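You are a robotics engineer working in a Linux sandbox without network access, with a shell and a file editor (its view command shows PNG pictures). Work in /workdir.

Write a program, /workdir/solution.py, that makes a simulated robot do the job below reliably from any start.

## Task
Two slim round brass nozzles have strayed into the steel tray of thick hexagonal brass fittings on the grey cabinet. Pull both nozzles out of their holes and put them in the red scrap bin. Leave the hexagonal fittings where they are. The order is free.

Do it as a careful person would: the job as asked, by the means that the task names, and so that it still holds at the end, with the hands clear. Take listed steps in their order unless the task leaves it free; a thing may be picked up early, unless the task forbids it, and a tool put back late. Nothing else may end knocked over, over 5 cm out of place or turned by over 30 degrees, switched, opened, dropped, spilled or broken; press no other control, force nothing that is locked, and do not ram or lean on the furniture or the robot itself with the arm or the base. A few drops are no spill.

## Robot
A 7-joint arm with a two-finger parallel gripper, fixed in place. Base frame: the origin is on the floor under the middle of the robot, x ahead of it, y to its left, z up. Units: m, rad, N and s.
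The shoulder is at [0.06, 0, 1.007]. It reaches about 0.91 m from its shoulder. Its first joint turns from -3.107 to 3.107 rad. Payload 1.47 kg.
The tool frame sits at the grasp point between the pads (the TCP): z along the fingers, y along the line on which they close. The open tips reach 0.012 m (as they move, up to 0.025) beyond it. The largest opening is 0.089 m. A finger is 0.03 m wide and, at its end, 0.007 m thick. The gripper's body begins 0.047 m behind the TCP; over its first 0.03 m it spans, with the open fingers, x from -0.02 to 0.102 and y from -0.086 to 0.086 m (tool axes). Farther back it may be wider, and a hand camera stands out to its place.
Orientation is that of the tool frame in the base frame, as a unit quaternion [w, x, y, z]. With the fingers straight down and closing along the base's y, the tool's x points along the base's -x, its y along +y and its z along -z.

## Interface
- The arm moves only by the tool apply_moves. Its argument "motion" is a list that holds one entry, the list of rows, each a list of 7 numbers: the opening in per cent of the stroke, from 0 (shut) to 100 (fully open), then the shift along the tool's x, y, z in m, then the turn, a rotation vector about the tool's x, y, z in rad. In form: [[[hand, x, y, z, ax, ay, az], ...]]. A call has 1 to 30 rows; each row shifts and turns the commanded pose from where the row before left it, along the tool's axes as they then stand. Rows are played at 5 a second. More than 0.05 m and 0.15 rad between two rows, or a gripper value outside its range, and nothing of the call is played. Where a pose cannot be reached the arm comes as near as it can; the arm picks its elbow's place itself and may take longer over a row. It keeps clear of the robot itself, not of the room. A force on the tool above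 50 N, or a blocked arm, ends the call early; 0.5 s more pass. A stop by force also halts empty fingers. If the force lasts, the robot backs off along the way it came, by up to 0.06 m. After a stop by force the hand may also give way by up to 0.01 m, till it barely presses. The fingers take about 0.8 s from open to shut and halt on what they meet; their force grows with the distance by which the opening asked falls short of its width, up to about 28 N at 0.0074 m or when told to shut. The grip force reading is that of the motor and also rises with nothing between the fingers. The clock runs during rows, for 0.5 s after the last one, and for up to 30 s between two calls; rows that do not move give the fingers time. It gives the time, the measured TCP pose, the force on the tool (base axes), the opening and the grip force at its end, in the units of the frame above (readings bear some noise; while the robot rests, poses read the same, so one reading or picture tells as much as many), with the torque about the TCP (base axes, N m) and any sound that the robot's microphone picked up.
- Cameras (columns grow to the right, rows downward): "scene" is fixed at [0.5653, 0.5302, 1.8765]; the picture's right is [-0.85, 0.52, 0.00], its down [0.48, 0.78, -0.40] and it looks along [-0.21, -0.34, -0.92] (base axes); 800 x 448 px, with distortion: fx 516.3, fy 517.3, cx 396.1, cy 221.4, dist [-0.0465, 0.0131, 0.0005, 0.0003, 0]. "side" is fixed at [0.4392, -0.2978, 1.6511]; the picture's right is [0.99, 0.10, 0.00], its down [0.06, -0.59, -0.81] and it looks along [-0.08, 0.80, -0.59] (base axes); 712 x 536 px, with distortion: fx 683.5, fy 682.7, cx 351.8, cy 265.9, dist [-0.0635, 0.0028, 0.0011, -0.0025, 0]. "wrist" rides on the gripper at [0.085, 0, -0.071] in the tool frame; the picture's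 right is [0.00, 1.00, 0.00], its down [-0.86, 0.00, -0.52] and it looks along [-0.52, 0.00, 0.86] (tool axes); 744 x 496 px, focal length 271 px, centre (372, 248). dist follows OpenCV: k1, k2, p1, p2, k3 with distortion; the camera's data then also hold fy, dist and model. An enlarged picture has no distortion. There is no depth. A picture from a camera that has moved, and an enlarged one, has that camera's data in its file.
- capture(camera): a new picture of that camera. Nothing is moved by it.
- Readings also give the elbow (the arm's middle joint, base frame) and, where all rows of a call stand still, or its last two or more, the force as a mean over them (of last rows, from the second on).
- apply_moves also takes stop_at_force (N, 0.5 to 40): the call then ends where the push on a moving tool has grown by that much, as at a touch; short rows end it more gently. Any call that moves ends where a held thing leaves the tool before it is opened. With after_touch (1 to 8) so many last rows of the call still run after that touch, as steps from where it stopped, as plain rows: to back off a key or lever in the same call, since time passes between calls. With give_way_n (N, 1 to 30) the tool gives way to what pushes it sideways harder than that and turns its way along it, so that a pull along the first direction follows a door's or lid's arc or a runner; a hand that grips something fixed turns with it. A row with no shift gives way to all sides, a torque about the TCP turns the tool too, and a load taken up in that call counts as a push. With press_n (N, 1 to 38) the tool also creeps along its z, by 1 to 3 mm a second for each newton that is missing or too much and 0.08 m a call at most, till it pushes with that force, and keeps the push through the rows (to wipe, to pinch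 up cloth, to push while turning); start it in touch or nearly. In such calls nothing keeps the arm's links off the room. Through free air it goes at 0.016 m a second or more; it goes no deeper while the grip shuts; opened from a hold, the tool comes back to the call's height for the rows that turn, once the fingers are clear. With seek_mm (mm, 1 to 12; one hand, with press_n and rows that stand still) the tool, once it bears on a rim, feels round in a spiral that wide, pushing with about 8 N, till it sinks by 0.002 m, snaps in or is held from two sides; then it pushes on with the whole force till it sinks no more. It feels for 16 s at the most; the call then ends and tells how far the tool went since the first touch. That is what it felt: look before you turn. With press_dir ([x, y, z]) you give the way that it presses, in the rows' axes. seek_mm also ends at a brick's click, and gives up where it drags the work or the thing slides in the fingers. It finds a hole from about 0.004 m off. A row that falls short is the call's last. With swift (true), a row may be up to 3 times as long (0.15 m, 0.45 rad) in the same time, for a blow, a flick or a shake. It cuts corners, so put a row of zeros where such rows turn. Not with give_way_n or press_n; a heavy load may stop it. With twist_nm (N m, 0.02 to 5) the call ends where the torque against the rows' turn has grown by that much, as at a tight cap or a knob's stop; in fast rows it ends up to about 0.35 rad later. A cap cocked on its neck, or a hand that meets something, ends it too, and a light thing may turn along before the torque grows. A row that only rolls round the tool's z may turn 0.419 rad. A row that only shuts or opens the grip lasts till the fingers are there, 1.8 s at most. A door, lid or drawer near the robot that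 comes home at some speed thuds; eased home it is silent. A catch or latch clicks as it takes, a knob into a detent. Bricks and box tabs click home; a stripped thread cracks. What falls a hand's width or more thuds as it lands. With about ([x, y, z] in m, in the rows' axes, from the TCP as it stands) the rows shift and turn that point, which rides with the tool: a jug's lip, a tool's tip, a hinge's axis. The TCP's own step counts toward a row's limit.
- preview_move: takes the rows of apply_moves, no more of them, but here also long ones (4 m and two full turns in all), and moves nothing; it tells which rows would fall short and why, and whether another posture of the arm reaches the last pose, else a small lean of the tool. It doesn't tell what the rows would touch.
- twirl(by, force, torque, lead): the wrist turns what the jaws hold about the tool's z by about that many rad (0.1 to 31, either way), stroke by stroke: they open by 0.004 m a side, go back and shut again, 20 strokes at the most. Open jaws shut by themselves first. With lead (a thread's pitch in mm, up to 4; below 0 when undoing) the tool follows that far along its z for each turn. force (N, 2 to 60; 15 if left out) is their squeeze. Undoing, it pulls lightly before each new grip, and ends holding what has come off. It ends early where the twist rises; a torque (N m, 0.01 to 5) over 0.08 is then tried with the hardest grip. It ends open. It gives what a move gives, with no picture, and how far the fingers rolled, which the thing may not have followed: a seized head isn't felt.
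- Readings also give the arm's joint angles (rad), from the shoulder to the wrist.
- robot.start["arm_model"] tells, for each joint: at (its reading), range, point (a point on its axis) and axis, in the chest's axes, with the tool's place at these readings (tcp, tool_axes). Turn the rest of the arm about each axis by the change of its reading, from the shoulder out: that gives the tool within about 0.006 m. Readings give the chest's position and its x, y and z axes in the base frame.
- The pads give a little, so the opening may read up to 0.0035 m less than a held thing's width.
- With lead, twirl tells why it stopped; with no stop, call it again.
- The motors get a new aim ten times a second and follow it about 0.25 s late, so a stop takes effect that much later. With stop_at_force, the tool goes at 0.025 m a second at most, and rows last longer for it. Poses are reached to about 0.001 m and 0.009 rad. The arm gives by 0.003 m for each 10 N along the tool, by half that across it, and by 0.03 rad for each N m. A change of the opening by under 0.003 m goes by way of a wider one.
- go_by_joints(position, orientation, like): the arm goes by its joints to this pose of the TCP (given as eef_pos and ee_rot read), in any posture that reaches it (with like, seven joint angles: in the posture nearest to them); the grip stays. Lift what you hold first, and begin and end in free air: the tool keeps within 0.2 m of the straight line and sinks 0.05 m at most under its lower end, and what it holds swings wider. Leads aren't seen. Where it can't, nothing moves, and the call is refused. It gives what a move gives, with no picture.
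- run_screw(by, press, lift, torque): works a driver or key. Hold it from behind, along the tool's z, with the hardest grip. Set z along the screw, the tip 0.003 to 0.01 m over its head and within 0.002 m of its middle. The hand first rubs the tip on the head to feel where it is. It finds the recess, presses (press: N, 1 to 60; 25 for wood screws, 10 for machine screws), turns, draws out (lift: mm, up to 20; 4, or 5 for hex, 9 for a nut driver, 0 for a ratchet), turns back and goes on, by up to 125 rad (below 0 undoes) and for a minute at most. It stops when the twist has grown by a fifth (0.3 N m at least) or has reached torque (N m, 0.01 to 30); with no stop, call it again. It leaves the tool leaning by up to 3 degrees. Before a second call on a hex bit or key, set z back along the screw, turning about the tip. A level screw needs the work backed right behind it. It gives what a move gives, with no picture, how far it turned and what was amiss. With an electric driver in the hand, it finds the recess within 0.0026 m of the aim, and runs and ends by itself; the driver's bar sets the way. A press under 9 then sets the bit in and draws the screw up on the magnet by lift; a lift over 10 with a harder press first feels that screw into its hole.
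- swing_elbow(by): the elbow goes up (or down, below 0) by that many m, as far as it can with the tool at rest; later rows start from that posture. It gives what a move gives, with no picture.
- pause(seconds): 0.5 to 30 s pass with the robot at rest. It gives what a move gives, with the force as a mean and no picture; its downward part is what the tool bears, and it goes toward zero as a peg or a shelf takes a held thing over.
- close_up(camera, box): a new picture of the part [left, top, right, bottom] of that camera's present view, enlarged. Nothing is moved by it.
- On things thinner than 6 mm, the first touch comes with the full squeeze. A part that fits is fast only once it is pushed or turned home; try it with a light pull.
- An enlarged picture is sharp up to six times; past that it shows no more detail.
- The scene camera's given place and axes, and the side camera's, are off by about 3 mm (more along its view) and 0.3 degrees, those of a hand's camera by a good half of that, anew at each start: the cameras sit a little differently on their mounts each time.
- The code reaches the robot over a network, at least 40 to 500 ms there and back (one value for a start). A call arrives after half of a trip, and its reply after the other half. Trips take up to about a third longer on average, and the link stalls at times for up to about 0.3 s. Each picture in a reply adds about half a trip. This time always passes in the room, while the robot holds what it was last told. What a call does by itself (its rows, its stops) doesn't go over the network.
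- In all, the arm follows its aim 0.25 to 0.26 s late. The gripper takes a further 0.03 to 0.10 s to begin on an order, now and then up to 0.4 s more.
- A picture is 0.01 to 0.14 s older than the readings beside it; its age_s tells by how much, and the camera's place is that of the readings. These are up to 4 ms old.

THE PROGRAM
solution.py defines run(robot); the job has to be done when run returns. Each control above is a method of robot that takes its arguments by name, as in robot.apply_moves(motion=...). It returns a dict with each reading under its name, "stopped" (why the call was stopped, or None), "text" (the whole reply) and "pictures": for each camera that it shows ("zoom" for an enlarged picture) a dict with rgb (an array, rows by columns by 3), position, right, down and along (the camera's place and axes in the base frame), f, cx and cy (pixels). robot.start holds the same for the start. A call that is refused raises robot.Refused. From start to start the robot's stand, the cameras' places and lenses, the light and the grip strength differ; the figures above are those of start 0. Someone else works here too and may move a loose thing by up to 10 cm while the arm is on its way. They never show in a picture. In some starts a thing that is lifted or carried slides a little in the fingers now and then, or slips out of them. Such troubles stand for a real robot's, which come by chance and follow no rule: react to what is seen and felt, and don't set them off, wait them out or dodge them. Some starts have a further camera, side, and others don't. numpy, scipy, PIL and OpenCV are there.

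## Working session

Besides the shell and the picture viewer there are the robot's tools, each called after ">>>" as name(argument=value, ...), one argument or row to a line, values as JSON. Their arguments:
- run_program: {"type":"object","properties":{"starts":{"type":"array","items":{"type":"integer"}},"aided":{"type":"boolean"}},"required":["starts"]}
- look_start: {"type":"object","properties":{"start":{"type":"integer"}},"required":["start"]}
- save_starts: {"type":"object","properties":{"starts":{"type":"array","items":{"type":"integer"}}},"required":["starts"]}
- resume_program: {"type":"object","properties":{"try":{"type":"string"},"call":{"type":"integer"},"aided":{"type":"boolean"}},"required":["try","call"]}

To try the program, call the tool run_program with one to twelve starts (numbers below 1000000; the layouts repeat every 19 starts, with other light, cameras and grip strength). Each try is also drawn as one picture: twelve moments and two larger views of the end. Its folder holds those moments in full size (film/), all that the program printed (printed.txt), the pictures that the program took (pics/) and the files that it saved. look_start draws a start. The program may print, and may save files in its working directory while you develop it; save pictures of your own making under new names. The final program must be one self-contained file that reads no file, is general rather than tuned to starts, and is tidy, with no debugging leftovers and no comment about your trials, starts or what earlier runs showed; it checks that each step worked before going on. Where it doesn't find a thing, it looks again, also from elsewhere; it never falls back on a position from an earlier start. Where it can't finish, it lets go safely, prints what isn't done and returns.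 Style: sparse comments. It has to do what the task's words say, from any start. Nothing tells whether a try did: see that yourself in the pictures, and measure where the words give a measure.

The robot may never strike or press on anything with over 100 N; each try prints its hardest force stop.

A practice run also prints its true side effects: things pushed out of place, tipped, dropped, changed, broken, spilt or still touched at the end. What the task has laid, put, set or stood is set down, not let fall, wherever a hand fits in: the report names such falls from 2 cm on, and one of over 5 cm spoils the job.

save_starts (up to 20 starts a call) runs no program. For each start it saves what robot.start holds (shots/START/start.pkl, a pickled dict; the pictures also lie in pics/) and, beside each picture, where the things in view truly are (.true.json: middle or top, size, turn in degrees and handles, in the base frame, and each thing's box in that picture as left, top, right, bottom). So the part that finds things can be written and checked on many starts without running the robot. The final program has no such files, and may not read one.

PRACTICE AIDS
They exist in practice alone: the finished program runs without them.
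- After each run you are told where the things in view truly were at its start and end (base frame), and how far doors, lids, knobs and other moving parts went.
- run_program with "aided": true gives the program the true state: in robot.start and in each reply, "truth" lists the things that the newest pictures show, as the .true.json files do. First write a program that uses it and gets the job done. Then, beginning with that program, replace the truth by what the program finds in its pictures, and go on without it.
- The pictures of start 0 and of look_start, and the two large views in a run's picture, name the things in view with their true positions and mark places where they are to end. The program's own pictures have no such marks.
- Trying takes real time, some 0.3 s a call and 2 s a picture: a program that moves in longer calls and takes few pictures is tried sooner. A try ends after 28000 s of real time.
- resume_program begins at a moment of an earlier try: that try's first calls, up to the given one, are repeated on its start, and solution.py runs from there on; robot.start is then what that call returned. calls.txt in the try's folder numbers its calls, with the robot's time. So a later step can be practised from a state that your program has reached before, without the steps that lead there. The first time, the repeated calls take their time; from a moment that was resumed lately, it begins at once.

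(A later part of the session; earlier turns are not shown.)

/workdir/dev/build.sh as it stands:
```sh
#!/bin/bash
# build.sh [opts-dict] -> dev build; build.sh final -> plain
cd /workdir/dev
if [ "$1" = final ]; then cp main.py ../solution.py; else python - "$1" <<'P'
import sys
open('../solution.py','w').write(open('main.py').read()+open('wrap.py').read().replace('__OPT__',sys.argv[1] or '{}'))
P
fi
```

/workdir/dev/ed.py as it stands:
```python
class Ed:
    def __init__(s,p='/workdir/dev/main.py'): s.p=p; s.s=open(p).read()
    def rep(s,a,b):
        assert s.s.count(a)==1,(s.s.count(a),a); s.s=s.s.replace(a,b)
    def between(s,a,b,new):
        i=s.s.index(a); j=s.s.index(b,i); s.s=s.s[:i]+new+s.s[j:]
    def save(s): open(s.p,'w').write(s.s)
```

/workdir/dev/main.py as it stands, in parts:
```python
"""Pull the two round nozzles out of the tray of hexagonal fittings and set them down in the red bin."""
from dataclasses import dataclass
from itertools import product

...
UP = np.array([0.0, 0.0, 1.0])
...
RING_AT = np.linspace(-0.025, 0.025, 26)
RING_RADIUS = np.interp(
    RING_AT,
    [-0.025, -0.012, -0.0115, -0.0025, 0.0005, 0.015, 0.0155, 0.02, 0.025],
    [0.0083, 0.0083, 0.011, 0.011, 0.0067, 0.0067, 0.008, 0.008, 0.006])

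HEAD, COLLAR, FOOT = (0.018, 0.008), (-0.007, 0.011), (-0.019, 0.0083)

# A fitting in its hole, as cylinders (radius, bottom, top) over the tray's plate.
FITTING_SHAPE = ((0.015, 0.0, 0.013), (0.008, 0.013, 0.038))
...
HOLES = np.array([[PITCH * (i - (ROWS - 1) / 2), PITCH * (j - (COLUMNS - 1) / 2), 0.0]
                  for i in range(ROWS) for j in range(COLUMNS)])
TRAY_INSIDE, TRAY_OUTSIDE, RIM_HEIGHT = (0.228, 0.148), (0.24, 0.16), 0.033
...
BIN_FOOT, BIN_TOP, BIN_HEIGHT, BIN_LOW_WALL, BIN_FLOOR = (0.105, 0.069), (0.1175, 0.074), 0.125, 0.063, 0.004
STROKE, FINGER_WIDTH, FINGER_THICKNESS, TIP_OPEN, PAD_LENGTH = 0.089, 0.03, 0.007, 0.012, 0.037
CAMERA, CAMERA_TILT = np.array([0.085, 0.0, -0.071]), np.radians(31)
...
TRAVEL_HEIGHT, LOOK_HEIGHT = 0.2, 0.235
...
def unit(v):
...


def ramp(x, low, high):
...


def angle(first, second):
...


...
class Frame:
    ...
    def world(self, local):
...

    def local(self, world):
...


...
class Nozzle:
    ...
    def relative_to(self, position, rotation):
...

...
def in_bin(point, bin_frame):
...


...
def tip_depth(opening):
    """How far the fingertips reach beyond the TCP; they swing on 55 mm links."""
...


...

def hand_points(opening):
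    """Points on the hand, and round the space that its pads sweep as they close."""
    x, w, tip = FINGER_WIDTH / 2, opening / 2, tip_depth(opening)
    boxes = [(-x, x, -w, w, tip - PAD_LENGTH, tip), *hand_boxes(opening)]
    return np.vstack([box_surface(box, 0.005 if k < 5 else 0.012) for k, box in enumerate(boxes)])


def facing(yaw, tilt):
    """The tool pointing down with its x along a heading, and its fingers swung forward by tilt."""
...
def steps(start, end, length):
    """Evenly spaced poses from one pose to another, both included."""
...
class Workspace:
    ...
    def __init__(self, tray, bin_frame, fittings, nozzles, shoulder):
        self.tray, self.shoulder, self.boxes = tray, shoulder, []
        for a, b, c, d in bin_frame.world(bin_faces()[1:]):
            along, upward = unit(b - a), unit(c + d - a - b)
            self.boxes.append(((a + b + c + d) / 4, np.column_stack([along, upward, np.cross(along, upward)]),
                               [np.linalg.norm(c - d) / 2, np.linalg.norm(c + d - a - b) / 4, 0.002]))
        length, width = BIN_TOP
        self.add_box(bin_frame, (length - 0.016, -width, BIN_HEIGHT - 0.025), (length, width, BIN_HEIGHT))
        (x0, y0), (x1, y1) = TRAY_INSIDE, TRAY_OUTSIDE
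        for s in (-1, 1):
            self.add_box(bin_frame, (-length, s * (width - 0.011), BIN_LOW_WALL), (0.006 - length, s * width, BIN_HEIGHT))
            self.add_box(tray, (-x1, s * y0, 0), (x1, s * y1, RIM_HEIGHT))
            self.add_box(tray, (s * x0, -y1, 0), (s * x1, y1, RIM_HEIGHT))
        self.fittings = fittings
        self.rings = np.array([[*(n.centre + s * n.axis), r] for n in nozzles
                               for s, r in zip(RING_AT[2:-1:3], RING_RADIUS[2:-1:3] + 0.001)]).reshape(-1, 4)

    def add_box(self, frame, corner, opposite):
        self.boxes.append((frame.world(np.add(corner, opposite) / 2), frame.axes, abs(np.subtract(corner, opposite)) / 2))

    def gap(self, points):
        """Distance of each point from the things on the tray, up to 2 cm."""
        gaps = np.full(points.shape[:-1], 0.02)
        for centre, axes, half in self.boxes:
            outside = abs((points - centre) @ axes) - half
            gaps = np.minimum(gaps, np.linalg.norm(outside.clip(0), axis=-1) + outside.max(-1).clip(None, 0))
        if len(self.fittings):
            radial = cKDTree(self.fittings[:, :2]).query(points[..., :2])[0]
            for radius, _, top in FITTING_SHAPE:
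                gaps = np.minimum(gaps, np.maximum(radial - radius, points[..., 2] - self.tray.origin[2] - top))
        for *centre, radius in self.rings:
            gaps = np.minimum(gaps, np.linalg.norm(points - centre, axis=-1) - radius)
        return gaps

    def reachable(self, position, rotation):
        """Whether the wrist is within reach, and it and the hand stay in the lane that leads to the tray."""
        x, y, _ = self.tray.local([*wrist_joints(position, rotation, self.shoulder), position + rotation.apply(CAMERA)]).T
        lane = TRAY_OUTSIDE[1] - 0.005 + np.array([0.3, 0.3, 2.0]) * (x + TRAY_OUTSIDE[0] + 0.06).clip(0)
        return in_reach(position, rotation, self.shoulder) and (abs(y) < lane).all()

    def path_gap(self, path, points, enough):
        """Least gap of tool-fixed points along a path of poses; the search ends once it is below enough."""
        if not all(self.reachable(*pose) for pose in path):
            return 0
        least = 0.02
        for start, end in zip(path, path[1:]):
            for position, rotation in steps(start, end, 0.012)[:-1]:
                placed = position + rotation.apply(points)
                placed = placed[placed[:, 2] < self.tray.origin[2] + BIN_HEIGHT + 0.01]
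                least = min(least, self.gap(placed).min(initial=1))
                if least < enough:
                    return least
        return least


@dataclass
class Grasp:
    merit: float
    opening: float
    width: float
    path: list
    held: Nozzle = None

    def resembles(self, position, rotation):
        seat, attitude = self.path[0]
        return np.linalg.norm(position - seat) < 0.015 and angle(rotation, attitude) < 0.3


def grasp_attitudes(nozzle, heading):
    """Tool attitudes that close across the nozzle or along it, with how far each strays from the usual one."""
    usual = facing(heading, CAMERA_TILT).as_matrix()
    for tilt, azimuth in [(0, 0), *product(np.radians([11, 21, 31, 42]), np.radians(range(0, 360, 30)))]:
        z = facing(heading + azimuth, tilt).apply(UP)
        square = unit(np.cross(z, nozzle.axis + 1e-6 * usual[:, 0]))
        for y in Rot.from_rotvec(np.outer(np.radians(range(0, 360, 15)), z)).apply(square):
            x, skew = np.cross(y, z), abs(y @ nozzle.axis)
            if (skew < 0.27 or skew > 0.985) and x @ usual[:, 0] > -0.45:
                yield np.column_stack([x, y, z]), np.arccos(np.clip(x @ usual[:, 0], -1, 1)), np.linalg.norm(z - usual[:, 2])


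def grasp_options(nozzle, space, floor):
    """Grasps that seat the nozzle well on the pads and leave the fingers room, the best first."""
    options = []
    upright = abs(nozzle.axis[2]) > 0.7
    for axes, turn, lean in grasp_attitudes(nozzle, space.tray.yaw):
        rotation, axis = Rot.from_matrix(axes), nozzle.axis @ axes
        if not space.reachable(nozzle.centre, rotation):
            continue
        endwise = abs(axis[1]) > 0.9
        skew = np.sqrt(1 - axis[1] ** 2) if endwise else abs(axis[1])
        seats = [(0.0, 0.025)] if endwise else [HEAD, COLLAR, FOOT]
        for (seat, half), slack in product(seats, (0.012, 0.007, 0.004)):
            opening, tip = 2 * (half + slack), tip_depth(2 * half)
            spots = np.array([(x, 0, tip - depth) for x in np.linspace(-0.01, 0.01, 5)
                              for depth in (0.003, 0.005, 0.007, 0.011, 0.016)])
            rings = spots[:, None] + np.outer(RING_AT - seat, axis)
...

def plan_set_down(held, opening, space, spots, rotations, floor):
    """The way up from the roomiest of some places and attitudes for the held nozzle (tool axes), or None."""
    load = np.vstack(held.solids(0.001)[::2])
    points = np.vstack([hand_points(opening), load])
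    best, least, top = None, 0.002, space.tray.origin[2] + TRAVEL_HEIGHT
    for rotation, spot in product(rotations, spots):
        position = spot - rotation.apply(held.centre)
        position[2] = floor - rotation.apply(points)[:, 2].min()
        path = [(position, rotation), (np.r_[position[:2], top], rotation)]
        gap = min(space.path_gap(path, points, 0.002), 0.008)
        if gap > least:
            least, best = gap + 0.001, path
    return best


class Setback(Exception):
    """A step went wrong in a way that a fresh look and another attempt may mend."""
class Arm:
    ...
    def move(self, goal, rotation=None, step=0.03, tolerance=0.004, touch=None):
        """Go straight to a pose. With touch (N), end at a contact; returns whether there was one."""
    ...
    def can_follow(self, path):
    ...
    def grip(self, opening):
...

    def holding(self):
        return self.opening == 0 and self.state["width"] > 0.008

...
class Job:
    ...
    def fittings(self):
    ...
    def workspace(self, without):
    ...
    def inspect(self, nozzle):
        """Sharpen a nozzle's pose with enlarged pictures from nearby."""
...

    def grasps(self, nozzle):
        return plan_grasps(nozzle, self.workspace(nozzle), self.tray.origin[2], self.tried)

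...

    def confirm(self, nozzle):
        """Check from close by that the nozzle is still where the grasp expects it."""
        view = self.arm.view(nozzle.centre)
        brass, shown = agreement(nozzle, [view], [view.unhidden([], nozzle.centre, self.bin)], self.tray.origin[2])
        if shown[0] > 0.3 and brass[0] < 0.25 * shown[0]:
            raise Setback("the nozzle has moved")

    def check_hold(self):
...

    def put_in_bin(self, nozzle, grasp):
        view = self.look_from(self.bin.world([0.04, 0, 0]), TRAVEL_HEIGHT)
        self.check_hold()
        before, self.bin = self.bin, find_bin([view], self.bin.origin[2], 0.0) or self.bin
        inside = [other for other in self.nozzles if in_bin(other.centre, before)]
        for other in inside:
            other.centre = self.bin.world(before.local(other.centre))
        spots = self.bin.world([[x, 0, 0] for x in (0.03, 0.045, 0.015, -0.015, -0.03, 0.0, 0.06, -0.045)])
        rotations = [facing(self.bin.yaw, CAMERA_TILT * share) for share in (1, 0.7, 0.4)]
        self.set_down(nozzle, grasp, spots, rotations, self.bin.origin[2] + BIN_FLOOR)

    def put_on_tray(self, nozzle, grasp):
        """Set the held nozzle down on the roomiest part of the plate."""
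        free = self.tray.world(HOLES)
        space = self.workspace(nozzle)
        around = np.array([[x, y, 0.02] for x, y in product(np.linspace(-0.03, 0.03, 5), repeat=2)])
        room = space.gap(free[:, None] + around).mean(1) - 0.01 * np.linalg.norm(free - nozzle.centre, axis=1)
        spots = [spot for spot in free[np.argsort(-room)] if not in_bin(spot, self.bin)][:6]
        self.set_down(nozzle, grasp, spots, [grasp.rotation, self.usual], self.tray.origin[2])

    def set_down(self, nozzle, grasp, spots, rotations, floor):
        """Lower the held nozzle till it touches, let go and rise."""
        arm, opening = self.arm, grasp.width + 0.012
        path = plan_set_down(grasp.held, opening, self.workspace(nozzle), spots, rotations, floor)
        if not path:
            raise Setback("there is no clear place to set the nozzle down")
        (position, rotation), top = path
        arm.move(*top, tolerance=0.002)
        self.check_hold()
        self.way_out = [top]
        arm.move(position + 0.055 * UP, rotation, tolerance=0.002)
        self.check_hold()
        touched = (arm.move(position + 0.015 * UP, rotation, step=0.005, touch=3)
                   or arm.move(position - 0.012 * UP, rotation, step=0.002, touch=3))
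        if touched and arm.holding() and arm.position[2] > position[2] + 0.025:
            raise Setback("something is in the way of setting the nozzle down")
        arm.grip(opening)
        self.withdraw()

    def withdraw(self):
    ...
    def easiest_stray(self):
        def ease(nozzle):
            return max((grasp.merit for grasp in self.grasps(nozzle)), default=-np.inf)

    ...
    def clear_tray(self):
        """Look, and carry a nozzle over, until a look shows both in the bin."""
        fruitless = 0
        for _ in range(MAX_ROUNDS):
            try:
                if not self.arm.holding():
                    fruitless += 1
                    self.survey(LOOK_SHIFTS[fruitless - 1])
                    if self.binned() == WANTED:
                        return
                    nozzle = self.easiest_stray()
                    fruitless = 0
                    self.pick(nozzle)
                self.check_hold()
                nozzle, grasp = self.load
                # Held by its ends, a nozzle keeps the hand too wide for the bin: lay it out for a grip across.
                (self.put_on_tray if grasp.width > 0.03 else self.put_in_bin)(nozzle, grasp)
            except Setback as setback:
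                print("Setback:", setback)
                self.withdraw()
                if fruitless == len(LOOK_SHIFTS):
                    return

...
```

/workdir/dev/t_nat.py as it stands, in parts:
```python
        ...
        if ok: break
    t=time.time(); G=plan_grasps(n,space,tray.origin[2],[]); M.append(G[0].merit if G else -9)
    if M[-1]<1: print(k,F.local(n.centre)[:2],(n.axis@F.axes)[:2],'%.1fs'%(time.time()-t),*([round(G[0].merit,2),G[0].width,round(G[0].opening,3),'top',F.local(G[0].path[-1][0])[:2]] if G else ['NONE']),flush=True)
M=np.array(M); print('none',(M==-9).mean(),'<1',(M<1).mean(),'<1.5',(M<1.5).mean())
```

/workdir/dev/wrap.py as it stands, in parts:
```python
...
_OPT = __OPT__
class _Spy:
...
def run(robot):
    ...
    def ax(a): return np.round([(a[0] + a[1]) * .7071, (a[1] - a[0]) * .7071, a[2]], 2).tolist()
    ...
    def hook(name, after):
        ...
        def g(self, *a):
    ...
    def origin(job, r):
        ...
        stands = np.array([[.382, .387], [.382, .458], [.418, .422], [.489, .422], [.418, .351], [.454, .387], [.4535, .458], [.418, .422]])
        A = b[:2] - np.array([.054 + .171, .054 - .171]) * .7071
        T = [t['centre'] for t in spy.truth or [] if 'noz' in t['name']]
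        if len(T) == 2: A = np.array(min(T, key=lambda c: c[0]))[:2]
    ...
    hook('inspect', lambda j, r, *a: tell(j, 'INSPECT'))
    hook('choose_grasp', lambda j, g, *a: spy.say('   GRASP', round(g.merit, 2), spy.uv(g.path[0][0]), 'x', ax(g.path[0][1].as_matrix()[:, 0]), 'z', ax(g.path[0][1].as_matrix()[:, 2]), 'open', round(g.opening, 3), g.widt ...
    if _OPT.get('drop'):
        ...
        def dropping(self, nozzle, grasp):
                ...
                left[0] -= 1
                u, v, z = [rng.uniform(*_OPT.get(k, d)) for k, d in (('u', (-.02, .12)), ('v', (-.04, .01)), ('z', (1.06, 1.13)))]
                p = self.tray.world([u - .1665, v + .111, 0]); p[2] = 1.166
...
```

```bash
cd /workdir/dev && python - <<'P'
from ed import Ed
e=Ed()
e.between('@dataclass','def plan_set_down(','''@dataclass
class Contact:
    """A way to take hold of a nozzle: a grip or, with a stroke, a roll under the shut fingertips."""
    merit: float
    room: float
    position: np.ndarray
    rotation: Rot
    opening: float = 0.0
    width: float = 0.0
    stroke: np.ndarray = None
    path: list = None

    def score(self, gap):
        gap = min(gap, self.room)
        return self.merit + 1.2 * ramp(gap, 0.0, 0.004) + 0.4 * ramp(gap, 0.004, 0.009)

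    def resembles(self, other):
        return np.linalg.norm(self.position - other.position) < 0.015 and angle(self.rotation, other.rotation) < 0.3


def attitudes(nozzle, space):
    """Tool attitudes that reach the nozzle, each with a cost for straying from the usual one."""
    heading = space.tray.yaw
    usual = facing(heading, CAMERA_TILT).as_matrix()
    for tilt, azimuth in [(0, 0), *product(np.radians([11, 21, 31, 42]), np.radians(range(0, 360, 30)))]:
        z = facing(heading + azimuth, tilt).apply(UP)
        square = unit(np.cross(z, nozzle.axis + 1e-6 * usual[:, 0]))
        for y in Rot.from_rotvec(np.outer(np.radians(range(0, 360, 15)), z)).apply(square):
            x = np.cross(y, z)
            rotation, turn = Rot.from_matrix(np.column_stack([x, y, z])), np.arccos(min(x @ usual[:, 0], 0.999999))
            if turn < 2.04 and space.reachable(nozzle.centre, rotation):
                yield rotation, 0.15 * turn + 0.3 * np.linalg.norm(z - usual[:, 2])


def grips(nozzle, rotation, cost, floor):
    """Grips in one attitude, across the nozzle or by its ends, that seat it well on the pads."""
    axes, edge = rotation.as_matrix(), FINGER_WIDTH / 2
    axis = nozzle.axis @ axes
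    endwise = abs(axis[1]) > 0.9
    skew = np.sqrt(1 - min(axis[1] ** 2, 1)) if endwise else abs(axis[1])
    if skew > 0.27:
        return
    cost += 1.2 * skew + 0.5 * abs(axes[2, 1]) + 1.0 * endwise
    for (seat, half), slack in product([ENDS] if endwise else [HEAD, COLLAR, FOOT], (0.012, 0.007, 0.004)):
        opening, tip = 2 * (half + slack), tip_depth(2 * half)
        spots = np.array([(x, 0, tip - depth) for x in np.linspace(-0.01, 0.01, 5)
                          for depth in (0.003, 0.005, 0.007, 0.011, 0.016)])
        margin = np.minimum(edge - abs(spots[:, 0]), tip - spots[:, 2])
        if not endwise:
            x, _, z = (spots[:, None] + np.outer(RING_AT - seat, axis)).T
            on_pad = (abs(x) < edge + 0.002) & (abs(z - tip + PAD_LENGTH / 2) < PAD_LENGTH / 2 + 0.002)
            margin[on_pad[RING_RADIUS > half + 0.001].any(0)] = 0
        positions = nozzle.centre + seat * nozzle.axis - spots @ axes.T
        lowest = tip * axes[2, 2] - edge * abs(axes[2, 0]) - (opening / 2 + FINGER_THICKNESS) * abs(axes[2, 1])
        height = positions[:, 2] + lowest - floor
        merit = ramp(margin, 0, 0.007) + 0.25 * ramp(margin, 0.007, 0.015) + 0.3 * ramp(height, 0.001, 0.003) - cost
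        if abs(nozzle.axis[2]) < 0.7:
            merit -= 14 * abs(seat - BALANCE)
        for k in np.flatnonzero((margin > 0.002) & (height > 0.001)):
            yield Contact(merit[k], slack - 0.015 * skew, positions[k], rotation, opening, 2 * half)


def rolls(nozzle, rotation, cost, way):
    """Strokes in one attitude that roll a lying nozzle by its collar for as far as the fingertips' ends reach."""
    axes, (seat, radius) = rotation.as_matrix(), COLLAR
    touch = nozzle.centre + seat * nozzle.axis - radius * unit(np.cross(nozzle.axis, np.cross(axes[:, 2], nozzle.axis)))
    across, face = unit((way @ axes)[:2]), np.array([FINGER_WIDTH / 2, FINGER_THICKNESS])
    for spot in product(np.linspace(-0.012, 0.012, 9), np.linspace(-0.004, 0.004, 3)):
        travel = ((face + np.sign(across) * spot) / (abs(across) + 1e-6)).min()
        if travel > 0.005:
            merit = 8 * np.sqrt(travel) - 1.7 - cost - 0.8 * np.linalg.norm(axes[:2, 2])
            yield Contact(merit, 0.02, touch - axes @ [*spot, tip_depth(0)], rotation, stroke=2 * travel * way)


def ways_out(position, rotation, out, space):
    """Paths from a grip to the travel height, each with a cost for carrying the nozzle beyond the tray."""
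    z, lifted = rotation.apply(UP), position + 0.025 * out
    usual = facing(space.tray.yaw, CAMERA_TILT).apply(UP)
    eased = Rot.from_rotvec(unit(np.cross(z, usual)) * np.arccos(np.clip(z @ usual, -1, 1))) * rotation
    for way, attitude in product((UP, unit(2 * UP - z), -z), (rotation, eased)):
        top = lifted + way * (space.tray.origin[2] + TRAVEL_HEIGHT - lifted[2]) / way[2]
        beyond = (abs(space.tray.local(top)[:2]) - TRAY_INSIDE + 0.02).max()
        yield ([(position, rotation), (lifted, rotation), (lifted + 0.025 * way, rotation), (top, attitude)],
               0.6 * ramp(beyond, 0, 0.04))


def plan_contacts(nozzle, space, tried):
    """The best few ways to take hold of a nozzle that have a clear, reachable path in and out."""
    floor, rise = space.tray.origin[2], nozzle.axis[2]
    out = nozzle.axis * np.sign(rise) if nozzle.centre[2] - 0.025 * abs(rise) < floor - 0.002 else UP
    sides = np.outer((-1, 1), unit(np.cross(UP, nozzle.axis)))
    way = sides[space.roominess(nozzle.centre + 0.015 * sides).argmax()]
    options = []
    for rotation, cost in attitudes(nozzle, space):
        options += grips(nozzle, rotation, cost, floor)
        if abs(rise) < 0.6:
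            options += rolls(nozzle, rotation, cost, way)
    best = []
    for option in sorted(options, key=lambda option: -option.score(1)):
        bar = best[3].merit if len(best) > 3 else -np.inf
        if option.score(1) <= bar:
            break
        points = hand_points(option.opening)
        for part in (points[points[:, 2] > 0.02], points[points[:, 2] < -0.04], points):
            option.room = min(option.room, space.gap(option.position + option.rotation.apply(part)).min(initial=1))
            if option.room < 0.001 or option.score(1) <= bar:
                break
        else:
            option.merit -= 0.5 * sum(option.resembles(old) for old in tried)
            for path, cost in ways_out(option.position, option.rotation, out, space):
                if option.score(1) - cost > bar + 0.02:
                    stroke = [] if option.stroke is None else [(option.position + option.stroke, option.rotation)]
                    gap = space.path_gap(stroke + path, points, 0.001)
                    if gap >= 0.001 and option.score(gap) - cost > bar:
                        bar, option.path = option.score(gap) - cost, path
            if option.path:
                best = sorted(best + [replace(option, merit=bar)], key=lambda contact: -contact.merit)
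    return best


''')
e.rep("from dataclasses import dataclass\n","from dataclasses import dataclass, replace\nfrom functools import lru_cache\n")
e.rep("def hand_points(opening):","@lru_cache(maxsize=None)\ndef hand_points(opening):")
e.rep("HEAD, COLLAR, FOOT = (0.018, 0.008), (-0.007, 0.011), (-0.019, 0.0083)\n","""# Where it can be gripped (place along the axis, half width), and where it balances.
HEAD, COLLAR, FOOT, ENDS, BALANCE = (0.018, 0.008), (-0.007, 0.011), (-0.019, 0.0083), (0.0, 0.025), -0.005
""")
e.rep('''    def reachable(self''','''    def roominess(self, spots):
        """How much room the fingers and the hand have round each of some spots on the plate."""
        around = [(x * size, y * size, z) for size, z in ((0.015, 0.012), (0.03, 0.02), (0.06, 0.1))
                  for x, y in product(np.linspace(-1, 1, 5), repeat=2)]
        return self.gap(spots[:, None] * [1, 1, 0] + self.tray.origin[2] * UP + around).mean(1)

    def reachable(self''')
e.between('    def grasps(self, nozzle):','    def confirm(','''    def contacts(self, nozzle):
        return plan_contacts(nozzle, self.workspace(nozzle), self.tried)

    def choose_contact(self, nozzle):
        for contact in self.contacts(nozzle):
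            self.tried.append(contact)
            if self.arm.can_follow(contact.path[::-1]):
                return contact
        raise Setback("there is no clear way to the nozzle")

    def approach(self, nozzle, contact):
        """Bring the fingers to the nozzle, feeling the way over the last stretch."""
        arm = self.arm
        seat, lifted, hover, top = contact.path
        arm.opening = contact.opening
        arm.move(*top)
        self.way_out = [top]
        arm.move(*hover, tolerance=0.002)
        self.confirm(nozzle)
        self.way_out = [hover, top]
        blocked = arm.move(*lifted, step=0.005, tolerance=0.0015, touch=5)
        if not blocked:
            self.way_out = [lifted, hover, top]
            blocked = arm.move(*seat, step=0.003, tolerance=0.0012, touch=4)
        if blocked and np.linalg.norm(arm.position - contact.position) > 0.005:
            raise Setback("the fingers met something on the way to the nozzle")
        if blocked:
            arm.move(arm.position + 0.0015 * UP)

    def roll(self, stroke):
        arm = self.arm
        if not arm.move(arm.position - 0.006 * UP, step=0.0015, touch=2):
            raise Setback("the fingertips did not meet the nozzle")
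        arm.rub(stroke, 4)
        arm.move(arm.position + 0.015 * UP)
        self.withdraw()

    def pick(self, nozzle, grip):
        """Close the fingers on the nozzle and lift it to the travel height."""
        arm = self.arm
        arm.grip(0)
        held = nozzle.relative_to(*arm.pose)
        if not 0.009 < arm.state["width"] < max(grip.width + 0.004, 0.026):
            arm.grip(grip.opening)
            raise Setback("the fingers did not close on the nozzle")
        if arm.move(*grip.path[1], step=0.005, touch=10):
            arm.grip(grip.opening)
            raise Setback("the nozzle is caught")
        self.load, self.way_out = (nozzle, held), grip.path[2:]
        self.withdraw()

    def fetch(self, nozzle):
        """Pick a nozzle up or, where the fingers have no room for that, roll it into the open."""
        self.inspect(nozzle)
        contact = self.choose_contact(nozzle)
        self.approach(nozzle, contact)
        if contact.stroke is None:
            self.pick(nozzle, contact)
            self.check_hold()
        else:
            self.roll(contact.stroke)

''')
e.rep('''    def holding(self):''','''    def rub(self, shift, force):
        """Move sideways while pressing down."""
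        rows = self.rows(steps(self.pose, (self.position + shift, self.rotation), 0.002))
        self.state = self.robot.apply_moves(motion=[rows[:30]], press_n=force,
                                            press_dir=self.rotation.inv().apply(-UP).tolist())

    def holding(self):''')
e.rep("def put_in_bin(self, nozzle, grasp):","def put_in_bin(self, nozzle, held):")
e.rep("self.set_down(nozzle, grasp, spots, rotations, self.bin","self.set_down(nozzle, held, spots, rotations, self.bin")
e.between('    def put_on_tray(','        if not path:','''    def put_on_tray(self, nozzle, held):
        """Set the held nozzle down on the roomiest part of the plate."""
        spots = np.array([spot for spot in self.tray.world(HOLES) if not in_bin(spot, self.bin)])
        room = self.workspace(nozzle).roominess(spots) - 0.01 * np.linalg.norm(spots - self.shoulder, axis=1)
        rotations = [self.tried[-1].rotation, self.arm.rotation, self.usual]
        self.set_down(nozzle, held, spots[np.argsort(-room)[:6]], rotations, self.tray.origin[2])

    def set_down(self, nozzle, held, spots, rotations, floor):
        """Lower the held nozzle till it touches, let go and rise."""
        arm, opening = self.arm, round(self.arm.state["width"] + 0.012, 3)
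        path = plan_set_down(held, opening, self.workspace(nozzle), spots, rotations, floor)
''')
e.rep("max((grasp.merit for grasp in self.grasps(nozzle)), default=-np.inf)","max((contact.merit for contact in self.contacts(nozzle)), default=-np.inf)")
e.between('                    self.pick(nozzle)\n','            except Setback as setback','''                    self.fetch(nozzle)
                if self.arm.holding():
                    # Held by its ends, a nozzle keeps the hand too wide for the bin: lay it out for a grip across.
                    (self.put_on_tray if self.arm.state["width"] > 0.03 else self.put_in_bin)(*self.load)
''')
e.save()
w=Ed('/workdir/dev/wrap.py')
w.rep("hook('choose_grasp'","hook('choose_contact'")
w.rep("g.width, 'top'","g.width, '' if g.stroke is None else 'ROLL %s' % np.round(np.array(ax(100 * g.stroke)) / 100, 3), 'top'")
w.save()
P
sed -i 's/plan_grasps(n,space,tray.origin\[2\],\[\])/plan_contacts(n,space,[])/; s/G\[0\].width,/G[0].width,"" if G[0].stroke is None else ("ROLL",G[0].stroke@F.axes,G[0].rotation.apply(UP)@F.axes),/' t_feas.py t_nat.py
(OMP_NUM_THREADS=1 timeout 550 python t_feas.py 0 0 40 > f0.txt &) ; OMP_NUM_THREADS=1 timeout 550 python t_feas.py 1 1 40 > f1.txt; sleep 5; cat f0.txt f1.txt | awk '{ if ($0 ~ /ROLL|NONE|none| 0\.[0-9]+ 0\.0| -0\.[0-9]+ 0\.0/) print }' | sed 's/array//g' | cut -c1-170
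```

```text
3 [ 0.154 -0.015] [-0.376 -0.919] 2.2s 0.77 0.0 ('ROLL', ([-0.052,  0.021,  0.   ]), ([ 0.358, -0.   , -0.934])) 0.0 top [ 0.153 -0.016]
2 [ 0.111 -0.075] [ 0.834 -0.539] 4.5s 0.34 0.0 ('ROLL', ([0.023, 0.035, 0.   ]), ([ 0.258, -0.446, -0.857])) 0.0 top [ 0.098 -0.063]
2 [ 0.031 -0.081] [-0.915 -0.385] 21.5s 0.16 0.0 ('ROLL', ([-0.012,  0.029,  0.   ]), ([-0.   , -0.358, -0.934])) 0.0 top [ 0.035 -0.017]
2 [ 0.16 -0.05] [ 0.09  -0.989] 2.5s 0.39 0.0 ('ROLL', ([-0.03 , -0.003,  0.   ]), ([ 0.446, -0.258, -0.857])) 0.0 top [ 0.122 -0.026]
2 [ 0.149 -0.068] [-0.103  0.987] 6.3s 0.13 0.0 ('ROLL', ([-0.03 , -0.003,  0.   ]), ([ 0.335, -0.579, -0.743])) 0.0 top [ 0.122 -0.035]
2 [0.136 0.01 ] [ 0.96  -0.253] 2.1s 0.6 0.016  0.03 top [0.065 0.005]
3 [ 0.098 -0.072] [0.458 0.881] 18.7s 0.18 0.0 ('ROLL', ([-0.03 ,  0.016,  0.   ]), ([ 0.258, -0.446, -0.857])) 0.0 top [ 0.089 -0.061]
2 [0.169 0.025] [0.982 0.148] 3.8s -0.07 0.0 ('ROLL', ([ 0.003, -0.022,  0.   ]), ([ 0.446,  0.258, -0.857])) 0.0 top [0.123 0.007]
3 [ 0.001 -0.066] [-0.917  0.382] 13.0s 0.53 0.0 ('ROLL', ([0.021, 0.05 , 0.   ]), ([-0.   , -0.358, -0.934])) 0.0 top [-0.001 -0.05 ]
3 [ 0.076 -0.073] [-0.915  0.386] 17.9s 0.25 0.0 ('ROLL', ([0.015, 0.035, 0.   ]), ([ 0.258, -0.446, -0.857])) 0.0 top [ 0.07  -0.064]
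0 [ 0.057 -0.077] [-0.991 -0.057] 11.7s 0.47 0.05  0.074 top [ 0.056 -0.064]
none 0.0 <1 0.275 <1.5 0.3
2 [0.141 0.021] [ 0.956 -0.268] 3.8s 0.22 0.0 ('ROLL', ([-0.005, -0.017,  0.   ]), ([ 0.31 ,  0.179, -0.934])) 0.0 top [0.105 0.003]
3 [ 0.135 -0.075] [-0.415 -0.902] 4.6s 0.94 0.0166  0.025 top [ 0.141 -0.045]
0 [ 0.075 -0.082] [-0.901  0.417] 24.0s -0.04 0.0 ('ROLL', ([0.009, 0.019, 0.   ]), ([-0.   , -0.358, -0.934])) 0.0 top [ 0.081 -0.05 ]
0 [0.033 0.026] [-0.982  0.149] 13.4s 0.03 0.0 ('ROLL', ([-0.002, -0.014,  0.   ]), ([ 0.446,  0.258, -0.857])) 0.0 top [0.019 0.015]
1 [ 0.015 -0.076] [-0.68   0.724] 22.0s 0.15 0.0 ('ROLL', ([0.021, 0.019, 0.   ]), ([-0.   , -0.358, -0.934])) 0.0 top [ 0.018 -0.05 ]
2 [-0.035 -0.064] [ 0.823 -0.556] 10.0s 0.36 0.0 ('ROLL', ([0.025, 0.037, 0.   ]), ([-0.179, -0.31 , -0.934])) 0.0 top [-0.035 -0.058]
3 [ 0.084 -0.077] [ 0.658 -0.744] 16.6s 0.35 0.0 ('ROLL', ([0.032, 0.028, 0.   ]), ([ 0.258, -0.446, -0.857])) 0.0 top [ 0.068 -0.062]
2 [-0.01   0.025] [0.993 0.021] 3.5s 0.71 0.05  0.064 top [-0.01   0.015]
3 [ 0.142 -0.083] [0.934 0.337] 10.8s -0.03 0.0 ('ROLL', ([-0.008,  0.022,  0.   ]), ([ 0.258, -0.446, -0.857])) 0.0 top [ 0.122 -0.044]
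0 [ 0.082 -0.088] [-0.967 -0.225] 29.6s -0.12 0.0 ('ROLL', ([-0.004,  0.016,  0.   ]), ([ 0.258, -0.446, -0.857])) 0.0 top [ 0.073 -0.043]
0 [ 0.081 -0.08 ] [-0.871  0.477] 22.5s -0.0 0.0 ('ROLL', ([0.013, 0.025, 0.   ]), ([-0.   , -0.358, -0.934])) 0.0 top [ 0.083 -0.052]
2 [-0.036 -0.083] [-0.943 -0.311] 26.1s 0.03 0.0 ('ROLL', ([-0.007,  0.021,  0.   ]), ([-0.   , -0.358, -0.934])) 0.0 top [-0.026 -0.064]
3 [-0.035  0.012] [-0.834 -0.538] 9.9s 0.57 0.0 ('ROLL', ([ 0.015, -0.023,  0.   ]), ([ 0., -0., -1.])) 0.0 top [-0.028  0.014]
3 [ 0.089 -0.084] [0.94  0.319] 37.4s -0.06 0.0 ('ROLL', ([-0.007,  0.022,  0.   ]), ([ 0.258, -0.446, -0.857])) 0.0 top [ 0.065 -0.044]
0 [ 0.094 -0.077] [-0.746  0.655] 36.4s 0.2 0.0 ('ROLL', ([0.024, 0.027, 0.   ]), ([-0.   , -0.515, -0.857])) 0.0 top [ 0.096 -0.064]
1 [-0.048 -0.055] [ 0.191 -0.974] 18.4s -0.01 0.0 ('ROLL', ([0.012, 0.002, 0.   ]), ([-0.095, -0.165, -0.982])) 0.0 top [-0.036 -0.042]
1 [ 0.016 -0.083] [-0.886 -0.448] 22.7s 0.16 0.0 ('ROLL', ([-0.013,  0.025,  0.   ]), ([-0.   , -0.358, -0.934])) 0.0 top [ 0.025 -0.049]
3 [0.159 0.02 ] [-0.924 -0.364] 16.5s -0.2 0.0 ('ROLL', ([ 0.004, -0.011,  0.   ]), ([ 0.31 ,  0.179, -0.934])) 0.0 top [0.147 0.011]
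3 [ 0.03  -0.087] [-0.987  0.111] 28.2s -0.19 0.0 ('ROLL', ([0.001, 0.013, 0.   ]), ([ 0.258, -0.446, -0.857])) 0.0 top [ 0.032 -0.063]
0 [ 0.123 -0.087] [0.972 0.203] 29.1s -0.16 0.0 ('ROLL', ([-0.004,  0.018,  0.   ]), ([ 0.258, -0.446, -0.857])) 0.0 top [ 0.104 -0.044]
none 0.0 <1 0.5 <1.5 0.55
```

```bash
cd /workdir/dev && python - <<'P'
from ed import Ed
e=Ed()
e.between('        self.fittings = fittings\n','    def add_box','''        self.centres, self.axes, self.halves = map(np.array, zip(*self.boxes))
        self.fittings = cKDTree(fittings[:, :2])
        self.nozzles = nozzles

''')
e.between('        gaps = np.full(points.shape[:-1], 0.02)','    def roominess','''        flat = points.reshape(-1, 3)
        x, y, z = np.moveaxis(abs((flat - self.centres[:, None]) @ self.axes) - self.halves[:, None], 2, 0)
        gaps = [np.sqrt(np.maximum(x, 0) ** 2 + np.maximum(y, 0) ** 2 + np.maximum(z, 0) ** 2).min(0)]
        radial = self.fittings.query(flat[:, :2], distance_upper_bound=0.04)[0]
        gaps += [np.maximum(radial - radius, flat[:, 2] - self.tray.origin[2] - top) for radius, _, top in FITTING_SHAPE]
        for nozzle in self.nozzles:
            along = ((flat - nozzle.centre) @ nozzle.axis).clip(-0.02, 0.02)
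            gaps.append(np.linalg.norm(flat - nozzle.centre - np.outer(along, nozzle.axis), axis=1) - 0.011)
        return np.minimum(np.min(gaps, 0), 0.02).reshape(points.shape[:-1])

''')
e.rep("for part in (points[points[:, 2] > 0.02], points[points[:, 2] < -0.04], points):","for part in (points[::37], points[::5], points):")
e.rep("space.gap(option.position + option.rotation.apply(part)).min(initial=1))","space.gap(option.position + option.rotation.apply(part)).min())")
e.rep('''                placed = placed[placed[:, 2] < self.tray.origin[2] + BIN_HEIGHT + 0.01]
                least = min(least, self.gap(placed).min(initial=1))''','''                placed = placed[placed[:, 2] < self.tray.origin[2] + BIN_HEIGHT + 0.01]
                least = self.gap(placed).min(initial=least)''')
e.save()
w=Ed('/workdir/dev/wrap.py')
w.rep("u, v, z = [rng.uniform(*_OPT.get(k, d)) for k, d in (('u', (-.02, .12)), ('v', (-.04, .01)), ('z', (1.06, 1.13)))]",
"""Z = {'mid': [(-.02, .12), (-.04, .01), (1.06, 1.13)], 'wall': [(-.02, .13), (-.08, -.065), (1.14, 1.15)], 'rim': [(-.02, .12), (.008, .018), (1.06, 1.09)],
                     'fit': [(.14, .17), (-.04, .01), (1.08, 1.12)], 'front': [(-.035, -.02), (-.04, .01), (1.06, 1.09)]}
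                u, v, z = [rng.uniform(*r) for r in Z[rng.choice(_OPT.get('zones', ['mid']))]]""")
w.save()
P
OMP_NUM_THREADS=1 timeout 550 python t_feas.py 1 1 20 | sed 's/array//g' | cut -c1-150; ./build.sh "{'drop':2,'seed':2,'zones':['wall','wall','rim','fit']}"
```

```text
1 [0.101 0.01 ] [-0.339 -0.933] 2.6s 1.8 0.022  0.036 top [0.098 0.004]
2 [0.141 0.021] [ 0.956 -0.268] 3.0s 0.22 0.0 ('ROLL', ([-0.005, -0.017,  0.   ]), ([ 0.31 ,  0.179, -0.934])) 0.0 top [0.105 0.003]
3 [0.142 0.003] [-0.985  0.124] 1.3s 2.14 0.022  0.036 top [0.148 0.   ]
3 [ 0.135 -0.075] [-0.415 -0.902] 2.7s 0.94 0.0166  0.025 top [ 0.141 -0.045]
0 [ 0.075 -0.082] [-0.901  0.417] 11.1s -0.04 0.0 ('ROLL', ([0.009, 0.019, 0.   ]), ([-0.   , -0.358, -0.934])) 0.0 top [ 0.081 -0.05 ]
2 [0.087 0.012] [0.603 0.789] 1.6s 2.01 0.0166  0.041 top [ 0.067 -0.009]
2 [-0.028  0.011] [-0.009 -0.993] 2.1s 2.1 0.022  0.036 top [-0.028  0.013]
3 [ 0.142 -0.039] [0.984 0.133] 1.9s 1.68 0.022  0.036 top [ 0.123 -0.026]
0 [0.033 0.026] [-0.982  0.149] 8.2s 0.03 0.0 ('ROLL', ([-0.002, -0.014,  0.   ]), ([ 0.446,  0.258, -0.857])) 0.0 top [0.019 0.015]
1 [0.048 0.012] [0.436 0.892] 2.0s 2.41 0.022  0.046 top [0.043 0.001]
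0 [0.101 0.014] [-0.759 -0.64 ] 1.7s 1.96 0.016  0.03 top [ 0.084 -0.   ]
2 [-0.04 -0.01] [-0.615 -0.779] 2.4s 1.58 0.022  0.03 top [-0.027  0.002]
1 [ 0.015 -0.076] [-0.68   0.724] 7.8s 0.15 0.0 ('ROLL', ([0.021, 0.019, 0.   ]), ([-0.   , -0.358, -0.934])) 0.0 top [ 0.018 -0.05 ]
2 [-0.035 -0.064] [ 0.823 -0.556] 4.1s 0.36 0.0 ('ROLL', ([0.025, 0.037, 0.   ]), ([-0.179, -0.31 , -0.934])) 0.0 top [-0.035 -0.058]
3 [ 0.084 -0.077] [ 0.658 -0.744] 6.1s 0.35 0.0 ('ROLL', ([0.032, 0.028, 0.   ]), ([ 0.258, -0.446, -0.857])) 0.0 top [ 0.068 -0.062]
0 [ 0.144 -0.043] [0.992 0.027] 3.0s 1.85 0.022  0.03 top [ 0.145 -0.04 ]
2 [-0.01   0.025] [0.993 0.021] 2.6s 0.71 0.05  0.064 top [-0.01   0.015]
3 [ 0.142 -0.083] [0.934 0.337] 5.6s -0.03 0.0 ('ROLL', ([-0.008,  0.022,  0.   ]), ([ 0.258, -0.446, -0.857])) 0.0 top [ 0.122 -0.044]
0 [ 0.082 -0.088] [-0.967 -0.225] 14.9s -0.12 0.0 ('ROLL', ([-0.004,  0.016,  0.   ]), ([ 0.258, -0.446, -0.857])) 0.0 top [ 0.073 -0.043]
3 [-0.041 -0.019] [-0.593  0.796] 3.4s 1.51 0.0166  0.041 top [-0.026 -0.034]
none 0.0 <1 0.5 <1.5 0.5
```

>>> run_program(
  starts=[0,1,2,3,7,10],
  aided=true,
)

```text
start 0: the program ran to its end; ended at 1131 s after 515 calls; force stops 0; side effects: stand nozzle was dropped, not set down; brass nozzle was let fall 13 cm into its place; picture: runs/013_start0/film.png
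truly, at the start (base frame, m): brass nozzle middle [0.461, 0.465, 0.979], turned -135.0 degrees; scrap bin middle [0.543, 0.303, 1.028], turned -45.0 degrees; brass nozzle middle [0.382, 0.387, 0.979], turned -135.0 degrees
truly, at the end (base frame, m): brass nozzle middle [0.568, 0.442, 0.983], turned -74.0 degrees; scrap bin middle [0.544, 0.302, 1.028], turned -46.0 degrees; brass nozzle middle [0.539, 0.299, 0.981], turned -52.0 degrees
solution.py:551: RuntimeWarning: invalid value encountered in arccos
  rotation, turn = Rot.from_matrix(np.column_stack([x, y, z])), np.arccos(min(x @ usual[:, 0], 0.999999))
Setback: test drop
Setback: test drop
Setback: the fingers met something on the way to the nozzle
Setback: the fingers met something on the way to the nozzle
Setback: the fingers met something on the way to the nozzle
Setback: the fingers met something on the way to the nozzle
Setback: the fingers met something on the way to the nozzle
Setback: the fingers met something on the way to the nozzle
Setback: the fingers met something on the way to the nozzle
Not done: 1 of 2 nozzles were last seen in the scrap bin.

start 1: the program ran to its end; ended at 332 s after 157 calls; force stops 0; side effects: none; picture: runs/013_start1/film.png
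truly, at the start (base frame, m): brass nozzle middle [0.496, 0.501, 0.979], turned -135.0 degrees; scrap bin middle [0.578, 0.338, 1.028], turned -45.0 degrees; brass nozzle middle [0.418, 0.422, 0.979], turned -135.0 degrees
truly, at the end (base frame, m): brass nozzle middle [0.572, 0.324, 0.981], turned -58.0 degrees; scrap bin middle [0.583, 0.334, 1.028], turned -48.0 degrees; brass nozzle middle [0.621, 0.365, 0.981], turned 133.0 degrees
solution.py:551: RuntimeWarning: invalid value encountered in arccos
  rotation, turn = Rot.from_matrix(np.column_stack([x, y, z])), np.arccos(min(x @ usual[:, 0], 0.999999))
Setback: test drop
Setback: test drop
Setback: the arm met something
Setback: the arm met something
Setback: the arm met something
Both nozzles are in the scrap bin.

start 2: the program ran to its end; ended at 86 s after 41 calls; force stops 0; side effects: stand nozzle was dropped, not set down; brass nozzle was let fall 10 cm into its place; picture: runs/013_start2/film.png
truly, at the start (base frame, m): brass nozzle middle [0.567, 0.501, 0.979], turned -135.0 degrees; scrap bin middle [0.649, 0.338, 1.028], turned -45.0 degrees; brass nozzle middle [0.489, 0.422, 0.979], turned -135.0 degrees
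truly, at the end (base frame, m): brass nozzle middle [0.567, 0.502, 0.979], turned -142.0 degrees; scrap bin middle [0.649, 0.338, 1.028], turned -45.0 degrees; brass nozzle middle [0.558, 0.539, 0.977], turned 126.0 degrees
solution.py:551: RuntimeWarning: invalid value encountered in arccos
  rotation, turn = Rot.from_matrix(np.column_stack([x, y, z])), np.arccos(min(x @ usual[:, 0], 0.999999))
Setback: test drop
Giving up: the arm fell short of its goal
Not done: 0 of 2 nozzles were last seen in the scrap bin.

start 3: the program ran to its end; ended at 269 s after 131 calls; force stops 0; side effects: none; picture: runs/013_start3/film.png
truly, at the start (base frame, m): brass nozzle middle [0.461, 0.536, 0.979], turned -135.0 degrees; scrap bin middle [0.543, 0.373, 1.028], turned -45.0 degrees; brass nozzle middle [0.382, 0.458, 0.979], turned -135.0 degrees
truly, at the end (base frame, m): brass nozzle middle [0.522, 0.352, 0.981], turned 131.0 degrees; scrap bin middle [0.543, 0.373, 1.028], turned -45.0 degrees; brass nozzle middle [0.565, 0.396, 0.981], turned -43.0 degrees
Setback: test drop
solution.py:551: RuntimeWarning: invalid value encountered in arccos
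  rotation, turn = Rot.from_matrix(np.column_stack([x, y, z])), np.arccos(min(x @ usual[:, 0], 0.999999))
Setback: test drop
Both nozzles are in the scrap bin.

start 7: the program ran to its end; ended at 257 s after 134 calls; force stops 0; side effects: none; picture: runs/013_start7/film.png
truly, at the start (base frame, m): brass nozzle middle [0.461, 0.536, 0.979], turned -135.0 degrees; scrap bin middle [0.543, 0.373, 1.028], turned -45.0 degrees; brass nozzle middle [0.382, 0.458, 0.979], turned -135.0 degrees
truly, at the end (base frame, m): brass nozzle middle [0.589, 0.411, 0.981], turned -42.0 degrees; scrap bin middle [0.543, 0.373, 1.028], turned -45.0 degrees; brass nozzle middle [0.536, 0.377, 0.981], turned -51.0 degrees
Setback: test drop
solution.py:551: RuntimeWarning: invalid value encountered in arccos
  rotation, turn = Rot.from_matrix(np.column_stack([x, y, z])), np.arccos(min(x @ usual[:, 0], 0.999999))
Setback: test drop
Both nozzles are in the scrap bin.

start 10: the program ran to its end; ended at 1152 s after 528 calls; force stops 0; side effects: stand nozzle was dropped, not set down; brass nozzle was let fall 13 cm into its place; picture: runs/013_start10/film.png
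truly, at the start (base frame, m): brass nozzle middle [0.567, 0.501, 0.979], turned -135.0 degrees; scrap bin middle [0.649, 0.338, 1.028], turned -45.0 degrees; brass nozzle middle [0.489, 0.422, 0.979], turned -135.0 degrees
truly, at the end (base frame, m): brass nozzle middle [0.597, 0.411, 0.977], turned 148.0 degrees; scrap bin middle [0.649, 0.338, 1.028], turned -45.0 degrees; brass nozzle middle [0.673, 0.358, 0.981], turned 144.0 degrees
solution.py:551: RuntimeWarning: invalid value encountered in arccos
  rotation, turn = Rot.from_matrix(np.column_stack([x, y, z])), np.arccos(min(x @ usual[:, 0], 0.999999))
Setback: the nozzle slipped out of the fingers
Setback: test drop
Setback: test drop
Setback: the nozzle slipped out of the fingers
Setback: the nozzle slipped out of the fingers
Setback: the fingers met something on the way to the nozzle
Not done: 1 of 2 nozzles were last seen in the scrap bin.
```

```bash
cd /workdir && f() { grep -v -e capture -e close_up -e '^   (' -e preview $1 | cut -c1-165; }; echo START2; f runs/013_start2/out.txt | tail -22; echo START1; f runs/013_start1/out.txt | grep -B9 -A3 'met something' | head -70
```

```text
START2
23 move 1 4 t 57.5 [-0.0061, -0.0006, 1.0043] F [0.1, 0.3, -0.3] w 0.03  
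24 move 1 4 t 58.6 [-0.0056, 0.0011, 1.0058] F [0.4, 0.1, -0.4] w 0.03  
25 move 2  t 60.5 [-0.0054, 0.0008, 1.0067] F [0.6, 0.4, 2.7] w 0.0159  
26 move 5 10 t 62.5 [-0.0042, 0.0019, 1.0286] F [-0.4, 0.5, -0.1] w 0.0159  
27 move 1  t 63.5 [-0.0057, 0.0009, 1.0545] F [0.5, 0.1, -0.8] w 0.0159  
28 move 4  t 65.2 [-0.0077, 0.0006, 1.1674] F [0.7, 0.0, -0.8] w 0.0159  
29 move 6  t 67.8 [0.1479, -0.0244, 1.1671] F [0.2, 0.3, -0.1] w 0.0159  SHORT
30 move 1  t 68.8 [0.1479, -0.0238, 1.1658] F [0.5, -0.5, -1.3] w 0.0159  SHORT
31 move 1  t 69.9 [0.1479, -0.0237, 1.1661] F [-0.2, 0.5, -0.9] w 0.0159  SHORT
32 move 1  t 71.1 [0.1487, -0.0248, 1.1653] F [0.4, -0.3, -0.8] w 0.0159  SHORT
33 move 1  t 72.2 [0.1491, -0.0245, 1.1647] F [-0.1, -0.8, -0.4] w 0.0159  SHORT
34 move 2  t 73.8 [0.1575, -0.0233, 1.1099] F [0.3, 0.4, -1.3] w 0.0159  
   DROP [0.1578, -0.0242, 1.1099]
35 move 2  t 75.5 [0.1575, -0.0235, 1.1097] F [0.3, 0.6, 0.4] w 0.0399  
   SETBACK test drop
36 move 2  t 77.0 [0.1555, -0.0227, 1.1511] F [0.5, -0.2, -0.1] w 0.0399  SHORT
37 move 1  t 78.0 [0.1557, -0.0233, 1.152] F [0.6, 0.2, 0.4] w 0.0399  SHORT
38 move 1  t 79.1 [0.1549, -0.0238, 1.1544] F [-0.4, -0.3, 0.4] w 0.0399  SHORT
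39 move 1  t 80.2 [0.1547, -0.024, 1.1552] F [0.5, -0.9, 0.9] w 0.0399  SHORT
40 move 1  t 81.3 [0.1543, -0.0226, 1.1564] F [0.1, 0.3, 0.6] w 0.0399  SHORT
   SETBACK the arm fell short of its goal
41 move 16  t 85.7 [-0.2616, -0.174, 1.2794] F [-0.2, 0.4, 0.3] w 0.0887  
START1
87 move 4  t 189.5 [0.1428, -0.0646, 1.1677] F [0.5, -0.2, -0.2] w 0.0887  
   INSPECT bin [0.053, -0.1727, 0.9654] 45.2 tray [0.1675, -0.1095, 0.9654] 45.2 occ 42
     seen [0.041, -0.1652, 0.9792] [-0.99, 0.14, -0.07] 0.87
     seen [0.1209, -0.0661, 0.9895] [0.0, 0.0, 1.0] 0.6
     true [0.041, -0.1655, 0.981] 97
     true [0.1202, -0.0665, 0.991] 0
   GRASP 2.61 [0.1141, -0.0544, 1.0204] x [0.43, -0.74, 0.52] z [0.26, -0.45, -0.86] open 0.04 0.016  top [0.1032, -0.0357, 1.1654]
90 move 8  t 197.7 [0.1044, -0.0364, 1.1654] F [-0.4, 0.2, 0.0] w 0.0397  
91 move 5  t 199.5 [0.1112, -0.0515, 1.0766] F [-0.1, -0.9, 0.1] w 0.0397 stopped in row 5: the arm was blocked (forearm on  
   SETBACK the arm met something
92 move 4  t 201.1 [0.1033, -0.0339, 1.1662] F [0.5, -0.6, -0.2] w 0.0397  
93 move 2  t 202.7 [0.1037, -0.0342, 1.1667] F [-0.6, 0.1, 0.2] w 0.0887  
94 move 8  t 205.0 [0.0369, -0.1725, 1.2007] F [-0.1, 1.4, 0.8] w 0.0887  
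--
   INSPECT bin [0.0529, -0.172, 0.965] 45.1 tray [0.1672, -0.1094, 0.965] 45.0 occ 42
     seen [0.0412, -0.165, 0.9789] [-0.99, 0.15, -0.04] 0.91
     seen [0.1194, -0.0668, 0.9793] [-0.18, -0.13, -0.98] 0.66
     true [0.041, -0.1655, 0.981] 97
     true [0.1202, -0.0665, 0.991] 0
   GRASP 2.17 [0.116, -0.0579, 1.0016] x [0.75, -0.47, 0.47] z [0.26, -0.45, -0.86] open 0.03 0.022  top [0.1204, -0.0546, 1.165]
103 move 4  t 228.0 [0.1189, -0.0549, 1.1641] F [0.5, 0.0, 0.0] w 0.0305  
104 move 5  t 229.6 [0.1192, -0.0677, 1.0598] F [0.5, 1.4, -0.2] w 0.0305  
105 move 1  t 231.0 [0.1198, -0.0761, 1.0601] F [-2.7, 1.7, 1.7] w 0.0298 stopped in row 1: the arm was blocked (forearm on  
   SETBACK the arm met something
106 move 4  t 232.4 [0.1196, -0.0542, 1.1639] F [0.2, 0.8, -1.0] w 0.0303  
107 move 2  t 234.0 [0.1191, -0.0556, 1.1654] F [-0.1, 0.5, 0.4] w 0.0891  
108 move 5  t 235.6 [0.0385, -0.1697, 1.1992] F [-0.9, 0.1, 0.0] w 0.0891  
--
114 move 6  t 252.1 [0.116, -0.0674, 1.1637] F [0.5, -0.7, -0.2] w 0.0891  
   INSPECT bin [0.053, -0.1787, 0.9654] 41.7 tray [0.1663, -0.11, 0.9654] 44.6 occ 42
     seen [0.042, -0.1688, 0.9793] [-0.98, 0.17, -0.04] 0.89
     seen [0.1206, -0.0659, 0.9897] [0.0, 0.0, 1.0] 0.66
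     true [0.0417, -0.169, 0.981] 97
     true [0.1202, -0.0665, 0.991] 0
   GRASP 2.59 [0.1165, -0.0587, 0.9994] x [0.37, -0.65, 0.67] z [0.33, -0.58, -0.74] open 0.046 0.022  top [0.1165, -0.0587, 1.1654]
117 move 7  t 258.9 [0.1155, -0.0586, 1.1664] F [-0.5, -0.3, 0.4] w 0.0461  
118 move 5  t 261.4 [0.1101, -0.0766, 1.0777] F [-2.3, 2.2, -0.9] w 0.0461 stopped in row 5: the arm was blocked (forearm on  
   SETBACK the arm met something
119 move 5  t 263.2 [0.1165, -0.0578, 1.1659] F [-0.3, -0.1, 0.3] w 0.0461  
120 move 2  t 264.6 [0.1165, -0.0581, 1.1657] F [0.2, 0.8, -0.3] w 0.0887  
121 move 7  t 266.8 [0.0359, -0.1795, 1.2007] F [0.0, -0.1, 0.8] w 0.0887  
```

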